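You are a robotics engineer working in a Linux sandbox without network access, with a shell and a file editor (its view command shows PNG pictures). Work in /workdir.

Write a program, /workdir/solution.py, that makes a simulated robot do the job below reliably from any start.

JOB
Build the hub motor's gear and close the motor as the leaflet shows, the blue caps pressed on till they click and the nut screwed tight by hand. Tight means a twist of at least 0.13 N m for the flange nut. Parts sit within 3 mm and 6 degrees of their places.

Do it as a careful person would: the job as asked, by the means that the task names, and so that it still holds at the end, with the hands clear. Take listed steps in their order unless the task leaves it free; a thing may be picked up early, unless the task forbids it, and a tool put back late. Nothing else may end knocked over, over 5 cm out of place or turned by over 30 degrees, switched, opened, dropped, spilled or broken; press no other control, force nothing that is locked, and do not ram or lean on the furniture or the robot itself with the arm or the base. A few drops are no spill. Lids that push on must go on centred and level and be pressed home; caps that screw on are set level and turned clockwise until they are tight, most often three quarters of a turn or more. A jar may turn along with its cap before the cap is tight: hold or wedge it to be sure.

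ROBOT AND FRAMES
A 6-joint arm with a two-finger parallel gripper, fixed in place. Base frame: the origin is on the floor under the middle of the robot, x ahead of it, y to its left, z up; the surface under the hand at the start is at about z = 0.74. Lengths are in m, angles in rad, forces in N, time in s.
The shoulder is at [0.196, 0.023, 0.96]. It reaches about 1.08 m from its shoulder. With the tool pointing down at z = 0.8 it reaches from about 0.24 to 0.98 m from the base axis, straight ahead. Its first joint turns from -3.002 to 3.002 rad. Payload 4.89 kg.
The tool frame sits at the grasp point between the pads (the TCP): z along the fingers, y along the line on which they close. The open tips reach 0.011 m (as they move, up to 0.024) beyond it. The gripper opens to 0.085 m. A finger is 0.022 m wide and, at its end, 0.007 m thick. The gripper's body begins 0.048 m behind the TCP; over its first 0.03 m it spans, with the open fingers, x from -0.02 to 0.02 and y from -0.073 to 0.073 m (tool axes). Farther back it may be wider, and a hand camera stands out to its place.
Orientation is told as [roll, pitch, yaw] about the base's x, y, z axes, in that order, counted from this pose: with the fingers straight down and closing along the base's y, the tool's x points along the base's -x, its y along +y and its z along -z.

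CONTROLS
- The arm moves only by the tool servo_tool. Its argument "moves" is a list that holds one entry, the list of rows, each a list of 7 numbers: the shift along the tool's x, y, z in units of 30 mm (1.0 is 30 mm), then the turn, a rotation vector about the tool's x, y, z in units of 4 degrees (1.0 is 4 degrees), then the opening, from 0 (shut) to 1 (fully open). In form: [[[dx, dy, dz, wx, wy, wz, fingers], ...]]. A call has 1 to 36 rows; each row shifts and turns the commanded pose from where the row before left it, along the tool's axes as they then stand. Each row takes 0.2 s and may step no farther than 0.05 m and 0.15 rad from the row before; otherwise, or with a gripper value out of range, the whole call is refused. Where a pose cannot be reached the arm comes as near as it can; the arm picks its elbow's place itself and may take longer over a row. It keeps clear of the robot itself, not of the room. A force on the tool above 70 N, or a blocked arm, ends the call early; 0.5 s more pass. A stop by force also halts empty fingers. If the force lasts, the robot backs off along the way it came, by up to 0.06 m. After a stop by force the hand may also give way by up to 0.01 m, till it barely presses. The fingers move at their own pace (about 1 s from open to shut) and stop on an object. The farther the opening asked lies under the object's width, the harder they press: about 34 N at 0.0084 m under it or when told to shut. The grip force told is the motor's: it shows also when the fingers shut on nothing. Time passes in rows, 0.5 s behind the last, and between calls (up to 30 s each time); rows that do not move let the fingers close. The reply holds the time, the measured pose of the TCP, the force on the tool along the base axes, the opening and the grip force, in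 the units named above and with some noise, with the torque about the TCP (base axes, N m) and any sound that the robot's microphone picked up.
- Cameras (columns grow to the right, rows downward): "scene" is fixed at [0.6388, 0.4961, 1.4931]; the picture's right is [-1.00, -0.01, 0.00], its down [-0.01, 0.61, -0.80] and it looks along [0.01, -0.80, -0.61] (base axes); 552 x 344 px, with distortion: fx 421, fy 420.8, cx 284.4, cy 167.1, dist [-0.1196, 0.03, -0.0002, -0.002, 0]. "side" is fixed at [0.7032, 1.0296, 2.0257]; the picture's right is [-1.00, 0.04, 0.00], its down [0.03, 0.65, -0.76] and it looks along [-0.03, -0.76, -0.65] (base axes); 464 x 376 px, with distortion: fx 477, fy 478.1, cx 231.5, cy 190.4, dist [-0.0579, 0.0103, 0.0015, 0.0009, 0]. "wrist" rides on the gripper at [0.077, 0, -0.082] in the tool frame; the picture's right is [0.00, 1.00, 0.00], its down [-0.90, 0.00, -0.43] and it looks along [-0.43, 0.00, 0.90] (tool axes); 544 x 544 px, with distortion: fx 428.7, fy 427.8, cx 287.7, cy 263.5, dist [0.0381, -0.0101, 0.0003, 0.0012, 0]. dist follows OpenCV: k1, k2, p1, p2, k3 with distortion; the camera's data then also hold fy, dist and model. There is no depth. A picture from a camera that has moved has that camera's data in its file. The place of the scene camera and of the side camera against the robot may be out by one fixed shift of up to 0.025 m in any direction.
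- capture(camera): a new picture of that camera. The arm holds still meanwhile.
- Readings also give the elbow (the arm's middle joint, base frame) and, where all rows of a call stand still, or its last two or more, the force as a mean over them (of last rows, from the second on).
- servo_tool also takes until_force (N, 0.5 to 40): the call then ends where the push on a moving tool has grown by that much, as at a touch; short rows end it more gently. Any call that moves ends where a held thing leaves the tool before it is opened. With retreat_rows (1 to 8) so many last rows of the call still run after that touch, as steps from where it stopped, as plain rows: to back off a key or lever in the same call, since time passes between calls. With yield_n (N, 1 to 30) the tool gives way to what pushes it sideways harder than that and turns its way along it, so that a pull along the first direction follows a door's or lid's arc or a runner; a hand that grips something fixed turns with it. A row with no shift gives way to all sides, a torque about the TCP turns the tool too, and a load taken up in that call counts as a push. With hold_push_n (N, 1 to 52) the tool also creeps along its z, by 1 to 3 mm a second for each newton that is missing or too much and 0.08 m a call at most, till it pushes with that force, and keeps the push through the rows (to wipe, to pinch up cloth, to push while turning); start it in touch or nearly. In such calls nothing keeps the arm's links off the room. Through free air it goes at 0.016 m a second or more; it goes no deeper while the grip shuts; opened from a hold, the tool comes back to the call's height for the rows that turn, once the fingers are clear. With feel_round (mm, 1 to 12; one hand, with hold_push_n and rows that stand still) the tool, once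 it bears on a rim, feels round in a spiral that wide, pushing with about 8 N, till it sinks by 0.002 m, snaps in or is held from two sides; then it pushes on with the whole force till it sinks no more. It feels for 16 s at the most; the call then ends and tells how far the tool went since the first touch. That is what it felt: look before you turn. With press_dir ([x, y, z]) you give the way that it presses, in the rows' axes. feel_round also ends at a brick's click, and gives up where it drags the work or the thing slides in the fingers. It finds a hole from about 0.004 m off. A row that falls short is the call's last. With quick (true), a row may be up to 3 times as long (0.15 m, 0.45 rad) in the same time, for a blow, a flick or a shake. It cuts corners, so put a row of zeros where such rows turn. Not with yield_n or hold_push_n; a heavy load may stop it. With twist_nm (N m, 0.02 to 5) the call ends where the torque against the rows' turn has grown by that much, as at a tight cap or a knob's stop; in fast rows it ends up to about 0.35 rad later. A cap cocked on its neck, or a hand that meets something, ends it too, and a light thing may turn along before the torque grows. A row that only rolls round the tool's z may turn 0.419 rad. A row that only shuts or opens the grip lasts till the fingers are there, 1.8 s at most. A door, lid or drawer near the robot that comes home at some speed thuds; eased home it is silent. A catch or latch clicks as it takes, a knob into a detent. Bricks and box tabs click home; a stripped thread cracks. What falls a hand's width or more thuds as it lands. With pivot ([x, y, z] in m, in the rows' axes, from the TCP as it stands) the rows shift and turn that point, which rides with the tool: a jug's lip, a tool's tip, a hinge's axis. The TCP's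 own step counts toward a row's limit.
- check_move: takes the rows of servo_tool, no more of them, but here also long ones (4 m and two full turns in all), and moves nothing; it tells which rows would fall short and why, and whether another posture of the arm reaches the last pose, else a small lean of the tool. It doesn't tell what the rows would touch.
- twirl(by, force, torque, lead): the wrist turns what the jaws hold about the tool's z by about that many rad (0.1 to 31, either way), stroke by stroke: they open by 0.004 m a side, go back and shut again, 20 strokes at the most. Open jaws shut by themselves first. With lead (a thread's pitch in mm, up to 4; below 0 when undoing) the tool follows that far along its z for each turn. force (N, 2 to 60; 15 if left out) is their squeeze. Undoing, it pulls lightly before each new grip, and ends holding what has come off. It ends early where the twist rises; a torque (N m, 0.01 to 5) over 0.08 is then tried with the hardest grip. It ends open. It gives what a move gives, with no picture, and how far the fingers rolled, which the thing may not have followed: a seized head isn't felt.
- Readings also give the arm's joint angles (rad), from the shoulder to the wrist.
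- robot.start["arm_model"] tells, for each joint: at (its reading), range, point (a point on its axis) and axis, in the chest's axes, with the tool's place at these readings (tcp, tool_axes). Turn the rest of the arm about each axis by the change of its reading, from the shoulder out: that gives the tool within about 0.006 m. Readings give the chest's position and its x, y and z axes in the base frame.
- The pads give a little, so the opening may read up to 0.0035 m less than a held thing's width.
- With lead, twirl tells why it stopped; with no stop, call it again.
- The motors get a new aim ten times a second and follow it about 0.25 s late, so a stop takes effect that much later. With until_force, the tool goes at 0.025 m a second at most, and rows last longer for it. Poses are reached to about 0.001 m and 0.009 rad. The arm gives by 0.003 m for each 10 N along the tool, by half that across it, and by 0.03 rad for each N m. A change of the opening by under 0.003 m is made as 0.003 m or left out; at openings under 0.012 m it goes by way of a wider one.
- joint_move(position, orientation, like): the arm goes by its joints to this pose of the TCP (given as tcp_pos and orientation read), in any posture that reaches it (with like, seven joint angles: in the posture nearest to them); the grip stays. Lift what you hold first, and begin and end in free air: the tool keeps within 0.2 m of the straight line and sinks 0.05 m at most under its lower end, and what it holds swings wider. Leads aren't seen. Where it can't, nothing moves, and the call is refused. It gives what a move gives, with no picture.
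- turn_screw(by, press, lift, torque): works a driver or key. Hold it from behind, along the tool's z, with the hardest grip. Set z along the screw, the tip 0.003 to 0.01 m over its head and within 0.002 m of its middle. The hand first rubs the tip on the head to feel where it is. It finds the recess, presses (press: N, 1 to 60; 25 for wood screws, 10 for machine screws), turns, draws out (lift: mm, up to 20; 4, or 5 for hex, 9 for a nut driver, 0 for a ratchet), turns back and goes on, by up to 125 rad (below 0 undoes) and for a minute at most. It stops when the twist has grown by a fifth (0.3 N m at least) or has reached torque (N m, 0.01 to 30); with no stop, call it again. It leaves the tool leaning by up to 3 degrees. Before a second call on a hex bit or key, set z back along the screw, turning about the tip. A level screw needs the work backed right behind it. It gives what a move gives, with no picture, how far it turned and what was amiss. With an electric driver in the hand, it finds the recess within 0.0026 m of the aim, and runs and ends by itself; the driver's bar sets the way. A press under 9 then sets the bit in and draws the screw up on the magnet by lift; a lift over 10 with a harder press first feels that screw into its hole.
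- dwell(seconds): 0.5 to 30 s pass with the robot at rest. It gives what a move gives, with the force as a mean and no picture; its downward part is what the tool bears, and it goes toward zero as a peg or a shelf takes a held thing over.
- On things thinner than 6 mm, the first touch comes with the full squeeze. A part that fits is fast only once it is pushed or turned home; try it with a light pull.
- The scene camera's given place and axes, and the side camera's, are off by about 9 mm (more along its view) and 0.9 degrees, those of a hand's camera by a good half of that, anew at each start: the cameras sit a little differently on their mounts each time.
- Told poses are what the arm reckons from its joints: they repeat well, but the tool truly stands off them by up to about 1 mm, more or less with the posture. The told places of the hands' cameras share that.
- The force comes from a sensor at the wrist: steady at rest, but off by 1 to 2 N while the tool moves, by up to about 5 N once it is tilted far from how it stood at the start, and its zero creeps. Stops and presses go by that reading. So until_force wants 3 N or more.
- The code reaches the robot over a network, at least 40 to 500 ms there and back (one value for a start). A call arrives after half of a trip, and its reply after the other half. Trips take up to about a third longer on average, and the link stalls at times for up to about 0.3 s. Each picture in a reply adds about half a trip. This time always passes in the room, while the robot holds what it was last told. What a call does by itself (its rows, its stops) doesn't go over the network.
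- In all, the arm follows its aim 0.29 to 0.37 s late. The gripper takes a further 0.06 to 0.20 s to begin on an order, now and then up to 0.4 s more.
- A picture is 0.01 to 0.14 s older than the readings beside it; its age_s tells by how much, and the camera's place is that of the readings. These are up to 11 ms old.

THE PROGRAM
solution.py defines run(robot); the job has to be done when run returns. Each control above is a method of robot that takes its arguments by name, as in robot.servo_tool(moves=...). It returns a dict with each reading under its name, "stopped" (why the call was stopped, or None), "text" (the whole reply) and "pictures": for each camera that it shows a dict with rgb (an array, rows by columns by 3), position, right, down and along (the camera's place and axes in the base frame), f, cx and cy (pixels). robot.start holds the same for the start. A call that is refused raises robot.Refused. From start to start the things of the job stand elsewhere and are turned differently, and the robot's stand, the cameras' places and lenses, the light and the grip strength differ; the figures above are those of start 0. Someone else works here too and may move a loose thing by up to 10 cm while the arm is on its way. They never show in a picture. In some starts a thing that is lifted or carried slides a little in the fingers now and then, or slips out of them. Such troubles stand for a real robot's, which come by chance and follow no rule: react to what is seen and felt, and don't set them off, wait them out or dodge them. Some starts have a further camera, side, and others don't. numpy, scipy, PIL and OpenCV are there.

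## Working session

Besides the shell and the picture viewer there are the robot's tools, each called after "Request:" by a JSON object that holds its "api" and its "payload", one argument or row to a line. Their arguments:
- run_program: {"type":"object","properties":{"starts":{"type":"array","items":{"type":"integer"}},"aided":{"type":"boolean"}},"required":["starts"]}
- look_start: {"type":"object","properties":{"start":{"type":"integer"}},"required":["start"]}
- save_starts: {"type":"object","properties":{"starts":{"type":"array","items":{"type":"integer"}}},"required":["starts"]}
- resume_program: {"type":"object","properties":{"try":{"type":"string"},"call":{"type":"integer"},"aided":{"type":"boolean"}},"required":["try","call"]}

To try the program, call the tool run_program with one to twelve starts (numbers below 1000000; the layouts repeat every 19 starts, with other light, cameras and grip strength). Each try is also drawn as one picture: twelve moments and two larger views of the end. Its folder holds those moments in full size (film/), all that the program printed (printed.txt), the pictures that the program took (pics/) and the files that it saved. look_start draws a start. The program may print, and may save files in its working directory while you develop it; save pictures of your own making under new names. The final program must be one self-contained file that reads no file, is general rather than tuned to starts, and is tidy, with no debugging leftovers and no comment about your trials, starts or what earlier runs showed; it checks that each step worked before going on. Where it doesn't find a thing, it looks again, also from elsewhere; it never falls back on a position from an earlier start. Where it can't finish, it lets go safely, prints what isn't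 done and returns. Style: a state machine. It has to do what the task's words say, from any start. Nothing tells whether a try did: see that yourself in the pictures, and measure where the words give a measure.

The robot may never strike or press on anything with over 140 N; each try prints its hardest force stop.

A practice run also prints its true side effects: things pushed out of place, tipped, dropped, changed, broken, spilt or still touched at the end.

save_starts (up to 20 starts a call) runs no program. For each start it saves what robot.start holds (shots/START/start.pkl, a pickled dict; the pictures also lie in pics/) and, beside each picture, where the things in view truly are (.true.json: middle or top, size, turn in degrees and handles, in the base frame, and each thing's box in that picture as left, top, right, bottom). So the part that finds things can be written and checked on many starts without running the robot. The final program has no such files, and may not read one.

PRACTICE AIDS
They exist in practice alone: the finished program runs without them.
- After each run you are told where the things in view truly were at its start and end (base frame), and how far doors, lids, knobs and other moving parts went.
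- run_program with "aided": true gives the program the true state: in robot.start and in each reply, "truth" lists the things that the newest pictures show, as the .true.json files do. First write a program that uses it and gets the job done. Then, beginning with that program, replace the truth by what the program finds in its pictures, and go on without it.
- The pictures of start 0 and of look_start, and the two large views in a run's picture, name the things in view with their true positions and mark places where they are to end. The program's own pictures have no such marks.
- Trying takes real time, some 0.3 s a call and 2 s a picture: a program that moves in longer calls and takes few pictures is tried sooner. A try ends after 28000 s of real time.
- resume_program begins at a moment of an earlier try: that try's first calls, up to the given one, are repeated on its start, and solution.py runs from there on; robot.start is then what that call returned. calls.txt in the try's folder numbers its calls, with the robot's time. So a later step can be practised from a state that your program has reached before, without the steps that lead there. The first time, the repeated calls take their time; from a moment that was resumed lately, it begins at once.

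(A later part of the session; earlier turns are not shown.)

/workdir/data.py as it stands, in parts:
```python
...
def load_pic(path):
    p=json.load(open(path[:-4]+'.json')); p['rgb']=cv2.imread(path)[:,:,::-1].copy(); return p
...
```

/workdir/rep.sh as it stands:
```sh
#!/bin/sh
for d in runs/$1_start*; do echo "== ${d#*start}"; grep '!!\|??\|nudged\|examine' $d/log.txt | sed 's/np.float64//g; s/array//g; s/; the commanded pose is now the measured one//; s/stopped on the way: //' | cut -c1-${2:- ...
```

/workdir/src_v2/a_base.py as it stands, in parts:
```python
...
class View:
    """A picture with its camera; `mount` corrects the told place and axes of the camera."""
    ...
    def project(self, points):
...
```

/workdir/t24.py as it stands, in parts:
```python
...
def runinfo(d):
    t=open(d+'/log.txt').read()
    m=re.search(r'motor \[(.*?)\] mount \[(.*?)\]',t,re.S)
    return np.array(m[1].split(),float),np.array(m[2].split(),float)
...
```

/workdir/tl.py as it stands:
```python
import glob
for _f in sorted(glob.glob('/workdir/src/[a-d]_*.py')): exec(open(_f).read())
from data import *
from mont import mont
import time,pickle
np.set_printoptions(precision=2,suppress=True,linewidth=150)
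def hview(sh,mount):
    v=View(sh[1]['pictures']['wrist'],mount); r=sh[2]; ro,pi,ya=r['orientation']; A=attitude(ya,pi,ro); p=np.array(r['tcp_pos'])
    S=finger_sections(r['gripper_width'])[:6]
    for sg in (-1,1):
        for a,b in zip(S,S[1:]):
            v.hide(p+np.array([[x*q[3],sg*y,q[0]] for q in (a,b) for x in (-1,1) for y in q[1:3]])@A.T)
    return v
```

Request:
{"api": "run_program", "payload": {
  "starts": [20,22,24,26,28,29],
  "aided": true
}}

```text
start 20: the program ran to its end; ended at 294 s after 145 calls; force stops 0; side effects: none; picture: runs/025_start20/film.png
truly, at the start (base frame, m): planet carrier middle [0.808, -0.214, 0.754], turned -35.0 degrees; sun gear middle [0.732, -0.276, 0.751], turned 104.0 degrees; planet gear middle [0.668, 0.061, 0.746], turned 153.0 degrees; planet gear middle [0.746, 0.066, 0.746], turned -34.0 degrees; planet gear middle [0.809, -0.03, 0.746], turned 118.0 degrees; ring gear middle [0.456, -0.419, 0.746], turned -21.0 degrees; motor cover middle [0.381, -0.643, 0.763], turned 6.0 degrees; axle spacer middle [0.369, -0.272, 0.746], turned 20.0 degrees; pin cap middle [0.591, -0.112, 0.745], turned -177.0 degrees; pin cap middle [0.571, -0.036, 0.745], turned 160.0 degrees; pin cap middle [0.771, 0.021, 0.745], turned -36.0 degrees; flange nut middle [0.486, -0.188, 0.747], turned 46.0 degrees
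truly, at the end (base frame, m): planet carrier middle [0.797, -0.225, 0.76], turned 122.0 degrees; sun gear middle [0.732, -0.276, 0.751], turned 104.0 degrees; planet gear middle [0.668, 0.061, 0.746], turned 153.0 degrees; planet gear middle [0.746, 0.066, 0.746], turned -34.0 degrees; planet gear middle [0.809, -0.03, 0.746], turned 118.0 degrees; ring gear middle [0.456, -0.419, 0.746], turned -21.0 degrees; motor cover middle [0.381, -0.643, 0.763], turned 6.0 degrees; axle spacer middle [0.369, -0.272, 0.746], turned 20.0 degrees; pin cap middle [0.591, -0.112, 0.745], turned -177.0 degrees; pin cap middle [0.571, -0.036, 0.745], turned 160.0 degrees; pin cap middle [0.771, 0.021, 0.745], turned -36.0 degrees; flange nut middle [0.486, -0.188, 0.747], turned 46.0 degrees; hub motor leaflet middle [0.829, -0.513, 0.873], turned -128.0 degrees
planet carrier: stopped on the way: dropped
The planet carrier wasn't found.
Not done: planet carrier, sun gear, planet gear 1, planet gear 2, planet gear 3, pin cap 1, pin cap 2, pin cap 3, ring gear, motor cover, axle spacer, flange nut

start 22: the program ran to its end; ended at 1988 s after 971 calls; force stops 0; side effects: none; picture: runs/025_start22/film.png
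truly, at the start (base frame, m): planet carrier middle [0.906, -0.046, 0.754], turned 62.0 degrees; sun gear middle [0.84, -0.119, 0.751], turned -11.0 degrees; planet gear middle [0.69, -0.048, 0.746], turned -132.0 degrees; planet gear middle [0.823, 0.111, 0.746], turned -101.0 degrees; planet gear middle [0.998, 0.093, 0.746], turned -147.0 degrees; ring gear middle [0.57, -0.286, 0.746], turned -120.0 degrees; motor cover middle [0.411, -0.476, 0.763], turned 42.0 degrees; axle spacer middle [0.623, 0.023, 0.746], turned 143.0 degrees; pin cap middle [0.654, 0.051, 0.745], turned 34.0 degrees; pin cap middle [0.803, 0.029, 0.745], turned -149.0 degrees; pin cap middle [0.761, 0.044, 0.745], turned -164.0 degrees; flange nut middle [0.585, -0.083, 0.747], turned 89.0 degrees
truly, at the end (base frame, m): planet carrier middle [0.688, -0.183, 0.82], turned -15.0 degrees; sun gear middle [0.686, -0.191, 0.826], turned -29.0 degrees; planet gear middle [0.707, -0.212, 0.821], turned -10.0 degrees; planet gear middle [0.657, -0.199, 0.821], turned -169.0 degrees; planet gear middle [0.693, -0.162, 0.821], turned 102.0 degrees; ring gear middle [0.57, -0.286, 0.746], turned -120.0 degrees; motor cover middle [0.411, -0.476, 0.763], turned 42.0 degrees; axle spacer middle [0.623, 0.023, 0.746], turned 143.0 degrees; pin cap middle [0.691, -0.102, 0.759], turned 1.0 degrees; pin cap middle [0.693, -0.162, 0.833], turned -60.0 degrees; pin cap middle [0.707, -0.212, 0.833], turned 151.0 degrees; flange nut middle [0.585, -0.083, 0.747], turned 89.0 degrees; hub motor leaflet middle [0.927, -0.394, 0.873], turned -132.0 degrees
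planet carrier: stopped on the way: dropped
sun gear: stopped on the way: dropped
planet gear 1: stopped on the way: dropped
planet gear 2: stopped on the way: dropped
planet gear 3: it had tipped over and was turned
planet gear 3: stopped on the way: dropped
pin cap 1: stopped on the way: dropped
pin cap 2: stopped on the way: dropped
pin cap 2: it had tipped over and was turned
pin cap 2: it had tipped over and was turned
pin cap 3: the hand didn't get down to it
pin cap 3: the hand didn't get down to it
pin cap 3: the hand didn't get down to it
pin cap 3: the hand didn't get down to it
pin cap 3: the hand didn't get down to it
pin cap 3: the hand didn't get down to it
pin cap 3: the hand didn't get down to it
pin cap 3: the hand didn't get down to it
pin cap 3: the hand didn't get down to it
pin cap 3: the hand didn't get down to it
pin cap 3: the hand didn't get down to it
pin cap 3: the hand didn't get down to it
pin cap 3: the hand didn't get down to it
Not done: pin cap 3, ring gear, motor cover, axle spacer, flange nut

start 24: the program ran to its end; ended at 661 s after 335 calls; force stops 0; side effects: none; picture: runs/025_start24/film.png
truly, at the start (base frame, m): planet carrier middle [0.846, -0.201, 0.754], turned 101.0 degrees; sun gear middle [0.622, -0.106, 0.751], turned 161.0 degrees; planet gear middle [0.729, -0.143, 0.746], turned 154.0 degrees; planet gear middle [0.716, 0.036, 0.746], turned -77.0 degrees; planet gear middle [0.871, 0.052, 0.746], turned -52.0 degrees; ring gear middle [0.4, -0.333, 0.746], turned -38.0 degrees; motor cover middle [0.355, -0.526, 0.763], turned 136.0 degrees; axle spacer middle [0.483, -0.133, 0.746], turned -52.0 degrees; pin cap middle [0.545, -0.129, 0.745], turned 154.0 degrees; pin cap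 middle [0.556, 0.041, 0.745], turned -174.0 degrees; pin cap middle [0.744, 0.091, 0.745], turned 120.0 degrees; flange nut middle [0.238, -0.376, 0.747], turned -174.0 degrees; hub motor leaflet middle [0.711, -0.497, 0.873], turned -140.0 degrees
truly, at the end (base frame, m): planet carrier middle [0.573, -0.228, 0.82], turned 105.0 degrees; sun gear middle [0.58, -0.226, 0.826], turned -103.0 degrees; planet gear middle [1.098, -0.016, 0.757], turned 27.0 degrees; planet gear middle [0.602, -0.247, 0.821], turned -122.0 degrees; planet gear middle [0.588, -0.197, 0.821], turned -164.0 degrees; ring gear middle [0.4, -0.333, 0.746], turned -38.0 degrees; motor cover middle [0.355, -0.526, 0.763], turned 136.0 degrees; axle spacer middle [0.483, -0.133, 0.746], turned -52.0 degrees; pin cap middle [0.545, -0.129, 0.745], turned 154.0 degrees; pin cap middle [0.556, 0.041, 0.745], turned -174.0 degrees; pin cap middle [0.744, 0.091, 0.745], turned 120.0 degrees; flange nut middle [0.238, -0.376, 0.747], turned -174.0 degrees; hub motor leaflet middle [0.711, -0.497, 0.873], turned -140.0 degrees
planet gear 1: stopped on the way: dropped
planet gear 3: it lies out of reach
planet gear 3: it lies out of reach
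planet gear 3: it lies out of reach
planet gear 3: it lies out of reach
planet gear 3: it lies out of reach
planet gear 3: it lies out of reach
planet gear 3: it lies out of reach
planet gear 3: it lies out of reach
planet gear 3: it lies out of reach
planet gear 3: it lies out of reach
planet gear 3: it lies out of reach
planet gear 3: it lies out of reach
planet gear 3: it lies out of reach
Not done: planet gear 3, pin cap 1, pin cap 2, pin cap 3, ring gear, motor cover, axle spacer, flange nut

start 26: the program ran to its end; ended at 1586 s after 751 calls; force stops 0; side effects: none; picture: runs/025_start26/film.png
truly, at the start (base frame, m): planet carrier middle [0.902, -0.205, 0.754], turned -164.0 degrees; sun gear middle [0.815, -0.113, 0.751], turned 164.0 degrees; planet gear middle [0.773, -0.027, 0.746], turned 151.0 degrees; planet gear middle [1.038, 0.034, 0.746], turned 91.0 degrees; planet gear middle [1.015, -0.176, 0.746], turned 36.0 degrees; ring gear middle [0.609, -0.413, 0.746], turned 27.0 degrees; motor cover middle [0.489, -0.55, 0.763], turned -5.0 degrees; axle spacer middle [0.502, -0.238, 0.746], turned -67.0 degrees; pin cap middle [0.705, -0.112, 0.745], turned 68.0 degrees; pin cap middle [0.826, -0.011, 0.745], turned 53.0 degrees; pin cap middle [0.844, -0.083, 0.745], turned 130.0 degrees; flange nut middle [0.555, -0.31, 0.747], turned -38.0 degrees
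truly, at the end (base frame, m): planet carrier middle [0.714, -0.299, 0.82], turned 105.0 degrees; sun gear middle [0.722, -0.297, 0.826], turned 140.0 degrees; planet gear middle [0.743, -0.318, 0.821], turned 109.0 degrees; planet gear middle [0.693, -0.304, 0.821], turned 115.0 degrees; planet gear middle [0.73, -0.267, 0.821], turned -77.0 degrees; ring gear middle [0.722, -0.296, 0.822], turned 48.0 degrees; motor cover middle [0.722, -0.297, 0.838], turned 40.0 degrees; axle spacer middle [0.721, -0.296, 0.866], turned -63.0 degrees; pin cap middle [0.693, -0.305, 0.833], turned -143.0 degrees; pin cap middle [0.729, -0.268, 0.833], turned -111.0 degrees; pin cap middle [0.743, -0.318, 0.833], turned 94.0 degrees; flange nut middle [0.721, -0.297, 0.879], turned -23.0 degrees; hub motor leaflet middle [0.943, -0.553, 0.873], turned -142.0 degrees
planet gear 1: stopped on the way: dropped
planet gear 2: stopped on the way: dropped
pin cap 1: stopped on the way: dropped
pin cap 2: stopped on the way: dropped
pin cap 3: it had tipped over and was turned
pin cap 3: it had tipped over and was turned
pin cap 3: stopped on the way: dropped
pin cap 3: it had tipped over and was turned
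pin cap 3: it had tipped over and was turned
pin cap 3: it had tipped over and was turned
ring gear: it lies off centre
motor cover: stopped on the way: dropped
axle spacer: stopped on the way: dropped
The gear is built and the motor is closed.

start 28: the program ran to its end; ended at 1438 s after 671 calls; force stops 0; side effects: hm clip2 on the floor; picture: runs/025_start28/film.png
truly, at the start (base frame, m): planet carrier middle [0.92, -0.143, 0.754], turned 53.0 degrees; sun gear middle [0.75, -0.092, 0.751], turned -59.0 degrees; planet gear middle [0.883, -0.04, 0.746], turned -2.0 degrees; planet gear middle [1.014, -0.066, 0.746], turned -81.0 degrees; planet gear middle [1.011, 0.065, 0.746], turned -105.0 degrees; ring gear middle [0.581, -0.448, 0.746], turned 6.0 degrees; motor cover middle [0.498, -0.644, 0.763], turned 161.0 degrees; axle spacer middle [0.5, -0.329, 0.746], turned -85.0 degrees; pin cap middle [0.642, -0.171, 0.745], turned -143.0 degrees; pin cap middle [0.745, 0.003, 0.745], turned -99.0 degrees; pin cap middle [0.858, 0.063, 0.745], turned 179.0 degrees; flange nut middle [0.798, -0.143, 0.747], turned -113.0 degrees
truly, at the end (base frame, m): planet carrier middle [0.758, -0.254, 0.82], turned -14.0 degrees; sun gear middle [0.757, -0.261, 0.826], turned 89.0 degrees; planet gear middle [0.778, -0.283, 0.821], turned -46.0 degrees; planet gear middle [0.764, -0.233, 0.821], turned -24.0 degrees; planet gear middle [0.727, -0.269, 0.821], turned 125.0 degrees; ring gear middle [0.581, -0.448, 0.746], turned 6.0 degrees; motor cover middle [0.498, -0.644, 0.763], turned 161.0 degrees; axle spacer middle [0.5, -0.329, 0.746], turned -85.0 degrees; pin cap middle [0.778, -0.283, 0.833], turned -87.0 degrees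; pin cap middle [1.279, -0.672, 0.008], turned 129.0 degrees; pin cap middle [0.764, -0.232, 0.833], turned -180.0 degrees; flange nut middle [0.798, -0.143, 0.747], turned -113.0 degrees; hub motor leaflet middle [0.944, -0.554, 0.873], turned -142.0 degrees
planet carrier: stopped on the way: dropped
sun gear: stopped on the way: dropped
sun gear: it had tipped over and was turned
planet gear 2: stopped on the way: dropped
planet gear 3: stopped on the way: dropped
pin cap 1: stopped on the way: dropped
pin cap 1: it had tipped over and was turned
pin cap 1: it had tipped over and was turned
pin cap 1: it had tipped over and was turned
pin cap 1: it had tipped over and was turned
pin cap 2: stopped on the way: dropped
pin cap 2: it had tipped over and was turned
pin cap 2: it had tipped over and was turned
The pin cap wasn't found.
Not done: pin cap 3, ring gear, motor cover, axle spacer, flange nut

start 29: the program ran to its end; ended at 1721 s after 799 calls; force stops 0; side effects: hm carrier was dropped, not set down; hm sun was dropped, not set down; hm ring was dropped, not set down; picture: runs/025_start29/film.png
truly, at the start (base frame, m): planet carrier middle [0.863, -0.306, 0.754], turned 127.0 degrees; sun gear middle [0.593, -0.207, 0.751], turned -99.0 degrees; planet gear middle [0.793, -0.119, 0.746], turned -152.0 degrees; planet gear middle [0.824, 0.052, 0.746], turned -30.0 degrees; planet gear middle [0.978, -0.149, 0.746], turned -128.0 degrees; ring gear middle [0.56, -0.473, 0.746], turned -150.0 degrees; motor cover middle [0.339, -0.587, 0.763], turned 32.0 degrees; axle spacer middle [0.75, -0.347, 0.746], turned -75.0 degrees; pin cap middle [0.668, -0.151, 0.745], turned -118.0 degrees; pin cap middle [0.79, -0.042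, 0.745], turned -96.0 degrees; pin cap middle [0.708, -0.083, 0.745], turned 106.0 degrees; flange nut middle [0.322, -0.355, 0.747], turned 43.0 degrees
truly, at the end (base frame, m): planet carrier middle [0.642, -0.299, 0.82], turned 105.0 degrees; sun gear middle [0.65, -0.297, 0.826], turned -8.0 degrees; planet gear middle [0.671, -0.317, 0.821], turned 171.0 degrees; planet gear middle [0.621, -0.304, 0.821], turned -15.0 degrees; planet gear middle [0.658, -0.267, 0.821], turned 135.0 degrees; ring gear middle [0.583, -0.438, 0.746], turned -154.0 degrees; motor cover middle [0.339, -0.587, 0.763], turned 32.0 degrees; axle spacer middle [0.75, -0.347, 0.746], turned -75.0 degrees; pin cap middle [0.671, -0.318, 0.833], turned 161.0 degrees; pin cap middle [0.621, -0.304, 0.833], turned 147.0 degrees; pin cap middle [0.658, -0.268, 0.833], turned -135.0 degrees; flange nut middle [0.322, -0.355, 0.747], turned 43.0 degrees; hub motor leaflet middle [0.937, -0.488, 0.873], turned -139.0 degrees
planet carrier: stopped on the way: dropped
sun gear: it slid in the fingers
sun gear: stopped on the way: dropped
sun gear: stopped on the way: stopped in row 7: the held thing left the tool; the commanded pose is now the measured one
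sun gear: it had tipped over and was turned
sun gear: it had tipped over and was turned
pin cap 1: stopped on the way: dropped
pin cap 1: it had tipped over and was turned
pin cap 1: stopped on the way: stopped in row 4: the held thing left the tool; the commanded pose is now the measured one
pin cap 2: stopped on the way: dropped
pin cap 2: it had tipped over and was turned
pin cap 3: stopped on the way: dropped
pin cap 3: stopped on the way: stopped in row 1: the held thing left the tool; the commanded pose is now the measured one
pin cap 3: it had tipped over and was turned
pin cap 3: it had tipped over and was turned
ring gear: stopped on the way: dropped
ring gear: it lies off centre
ring gear: it lies off centre
ring gear: it lies off centre
ring gear: it lies off centre
ring gear: it lies off centre
ring gear: it lies off centre
ring gear: it lies off centre
ring gear: it lies off centre
ring gear: it lies off centre
ring gear: it lies off centre
ring gear: it lies off centre
ring gear: it lies off centre
Not done: ring gear, motor cover, axle spacer, flange nut
```

```bash
cd /workdir && for s in 20 22 24 26 28 29; do echo == $s $(grep '== drop' runs/025_start$s/log.txt | sed 's/== drop//; s/ gear//; s/pin //' | tr '\n' ';'); done; sed -n '/ring gear hover/,$p' runs/025_start29/log.txt | head -12 | cut -c1-150; sed -n '1,/planet gear 1 hover/p' runs/025_start29/log.txt | sed 's/np.float64//g; s/array//g' | cut -c1-140 | tail -n +4; grep examine runs/025_start22/log.txt | tail -3;  grep examine runs/025_start24/log.txt | tail -2
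```

```text
== 20 planet carrier 0.059 0.199;
== 22 planet carrier 0.294 0.198; sun 0.129 0.209; planet 0.144 0.16; planet 0.163 0.197; planet 0.109 0.197; cap 0.05 0.198; cap 0.174 0.199;
== 24 planet 0.054 0.198;
== 26 planet 0.058 0.197; planet 0.143 0.198; cap 0.185 0.199; cap 0.176 0.198; cap 0.087 0.199; motor cover 0.108 0.225; axle spacer 0.157 0.198;
== 28 planet carrier 0.145 0.198; sun 0.099 0.209; planet 0.181 0.197; planet 0.242 0.197; cap 0.147 0.188; cap 0.074 0.199;
== 29 planet carrier 0.123 0.198; sun 0.099 0.208; cap 0.072 0.198; cap 0.221 0.188; cap 0.03 0.199; ring 0.066 0.199;
ring gear hover [-1.  -0.4  0. ] 0.91 room 0.019 True -0.65 0.35
  grip [ -2.2 -51.4  29.4] [-2.3  0.9 -0.8] 0.79 0.0092
== drop ring gear 0.066 0.199
  ?? missed [-51. -73.  -0.] [ 0.599 -0.436  0.94 ] -0.65 [ 0.702 -0.288  0.939] -1.3 0.35 [-0.768, 0.714, 0.0, 1.065, 1.44, 1.504, 0.19] dropped cloc
!! ring gear: stopped on the way: dropped at 1457.8 carry (0.066, np.float64(0.199)) [ 0.65  -0.362  0.939]
  seated [-5.28  0.97] 0.4 0.781
  seated [-5.14  0.97] 0.41 0.781
!! ring gear: it lies off centre at 1473.2 inspect (0.052, np.float64(0.225)) [ 0.642 -0.347  0.964]
  nudged 0.4 [-0.3, -0.3, 0.5]
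  seated [-5.14  0.97] 0.4 0.781
!! ring gear: it lies off centre at 1493.3 inspect (0.052, np.float64(0.224)) [ 0.642 -0.347  0.964]
  nudged 0.3 [-0.6, -0.6, 0.9]
planet carrier hover [-0.3 -2.4  0. ] 0.61 room 0.045 True -0.38 0.0
  grip [27.6 -0.  27. ] [-0.3  0.6 -0. ] 0.5 0.0201
== drop planet carrier 0.123 0.198
  ?? missed [103.   6.  -0.] [ 0.875 -0.304  0.938] -0.39 [ 0.67  -0.315  0.938] -0.77 0.0 [-0.585, 0.737, 0.0, 1.079, 1.813, 1.564, -0.003]
!! planet carrier: stopped on the way: dropped at 112.5 carry (0.123, (0.198)) [ 0.773 -0.31   0.937]
  search 1 [([0.842, -0.318], 0.69)]
planet carrier hover [ 0.1 -1.   0. ] 0.61 room 0.041 True -0.16 0.0
  grip [26.9 -0.  26.8] [-0.1  0.2  0. ] 0.54 0.0201
  above [ 0.2 -0.1  0. ] 0.5 0.007 0.0201
  entry [ 0.38 -0.44] short [-0.62 -0.48  0.14] [-0.3, 0.4, 0.3] 
  seated [-0.69  0.  ] 0.61 0.015
sun gear hover [ 0.6 -0.7  0. ] 0.65 room 0.009 True -0.78 0.0
  grip [ 0.6 -0.  38.3] [-0.9  0.6  0. ] 0.41 0.0192
  above [ 2.9 -0.1 -0. ] 0.45 -0.0 0.0192
!! sun gear: it slid in the fingers at 197.3 carry (0.0, (0.209)) [ 0.651 -0.296  0.949]
  put aside [ 0.496 -0.367  0.74 ] -0.47 0.0 [ 0.6 -0.7  3.3]
sun gear hover [ 0.6 -0.3  0. ] 0.61 room 0.034 True -0.65 0.0
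  grip [ 0.1 -0.  37.9] [-0.6  0.6 -0. ] 0.8 0.0196
== drop sun gear 0.099 0.208
  ?? missed [-90. -42.  -1.] [ 0.496 -0.367  0.948] -0.65 [ 0.65  -0.296  0.948] -0.46 0.0 [-0.815, 0.33, 0.0, 1.696, 2.025, 1.578, -0.239] 
!! sun gear: stopped on the way: dropped at 235.2 carry (0.099, (0.208)) [ 0.561 -0.338  0.948]
  search 1 [([0.513, -0.353], 0.0)]
  examine 3 (([ 0.51 , -0.356,  0.752]), 1.78, (0.35), (0.58))
!! sun gear: stopped on the way: stopped in row 7: the held thing left the tool; the commanded pose is now the measured one at 285.4 lift (0
  search 1 [([0.514, -0.35], 0.0)]
  examine 3 (([ 0.515, -0.351,  0.752]), 1.78, (0.35), (0.59))
  put aside [ 0.496 -0.367  0.74 ] 0.87 0.0 [ 0.3  0.2 12.1]
!! sun gear: it had tipped over and was turned at 353.2 set_down (0.171, (0.08)) [ 0.496 -0.366  0.82 ]
  search 1 [([0.495, -0.365], 0.0)]
  examine 3 (([ 0.497, -0.366,  0.752]), 1.78, (0.87), (0.61))
  put aside [ 0.453 -0.325  0.74 ] -1.69 1.1 [ 0.   0.3 16.5]
!! sun gear: it had tipped over and was turned at 411.9 set_down (0.204, (0.077)) [ 0.452 -0.339  0.817]
  search 1 [([0.454, -0.337], 0.87)]
  examine 3 (([ 0.454, -0.338,  0.751]), 0.0, (-1.05), (0.69))
sun gear hover [-0.4  0.3  0. ] 0.62 room 0.054 True -0.65 0.0
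  grip [ 0.  -0.  38.5] [-1.   0.6 -0. ] 0.77 0.0196
  above [0.  0.4 0. ] 0.49 -0.0 0.0196
  entry [1.38 0.11] short [0.56 0.06 1.3 ] [0.4, -0.1, 1.5] 
  seated [-0.62  0.21] 0.64 0.781
planet gear 1 hover [ 0.1 -1.2  0. ] 0.86 room 0.033 True -0.13 0.0
  examine 3 (array([ 0.687, -0.087,  0.745]), 3.14, np.float64(1.92), np.float64(0.46))
  examine 3 (array([ 0.693, -0.106,  0.745]), 0.0, np.float64(-1.92), np.float64(0.33))
  examine 3 (array([ 0.687, -0.087,  0.745]), 3.14, np.float64(-2.62), np.float64(0.44))
  examine 1 (array([ 1.103, -0.293,  0.757]), 1.57, np.float64(-1.75), np.float64(0.57))
  examine 1 (array([ 1.102, -0.292,  0.757]), 1.57, np.float64(-1.75), np.float64(0.53))
```

```bash
cd /workdir && cat > t27.py <<'E'
from t24 import *
def crops(d,p,n=3,half=70,start=0):
    motor,mount=runinfo(d); out=[]
    for f in sorted(glob.glob(d+'/pics/*_wrist.png'),key=lambda f:int(f.split('/')[-1].split('_')[0]))[::-1]:
        v=View(load_pic(f),mount); x,y=v.project(p).round().astype(int); dist=np.linalg.norm(v.origin-p)
        h=int(half*0.4/dist*1.0) if dist>0.25 else half+30
        if h<x<544-h and h<y<400 and y+h<544: out.append(cv2.resize(v.rgb[y-h:y+h,x-h:x+h,::-1],(260,260),interpolation=cv2.INTER_CUBIC))
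        if len(out)==n: break
    return out+[np.zeros((260,260,3),'uint8')]*(n-len(out))
if __name__=='__main__':
    a=crops('runs/025_start20',np.array([0.797,-0.225,0.76]))+crops('runs/025_start22',np.array([0.691,-0.102,0.759]))
    b=crops('runs/025_start24',np.array([1.098,-0.016,0.757]))+crops('runs/025_start29',np.array([0.65,-0.297,0.82]),3,90)
    cv2.imwrite('v/a.png',np.vstack([np.hstack(a),np.hstack(b)]))
E
python3 t27.py
```

```text
(no output)
```

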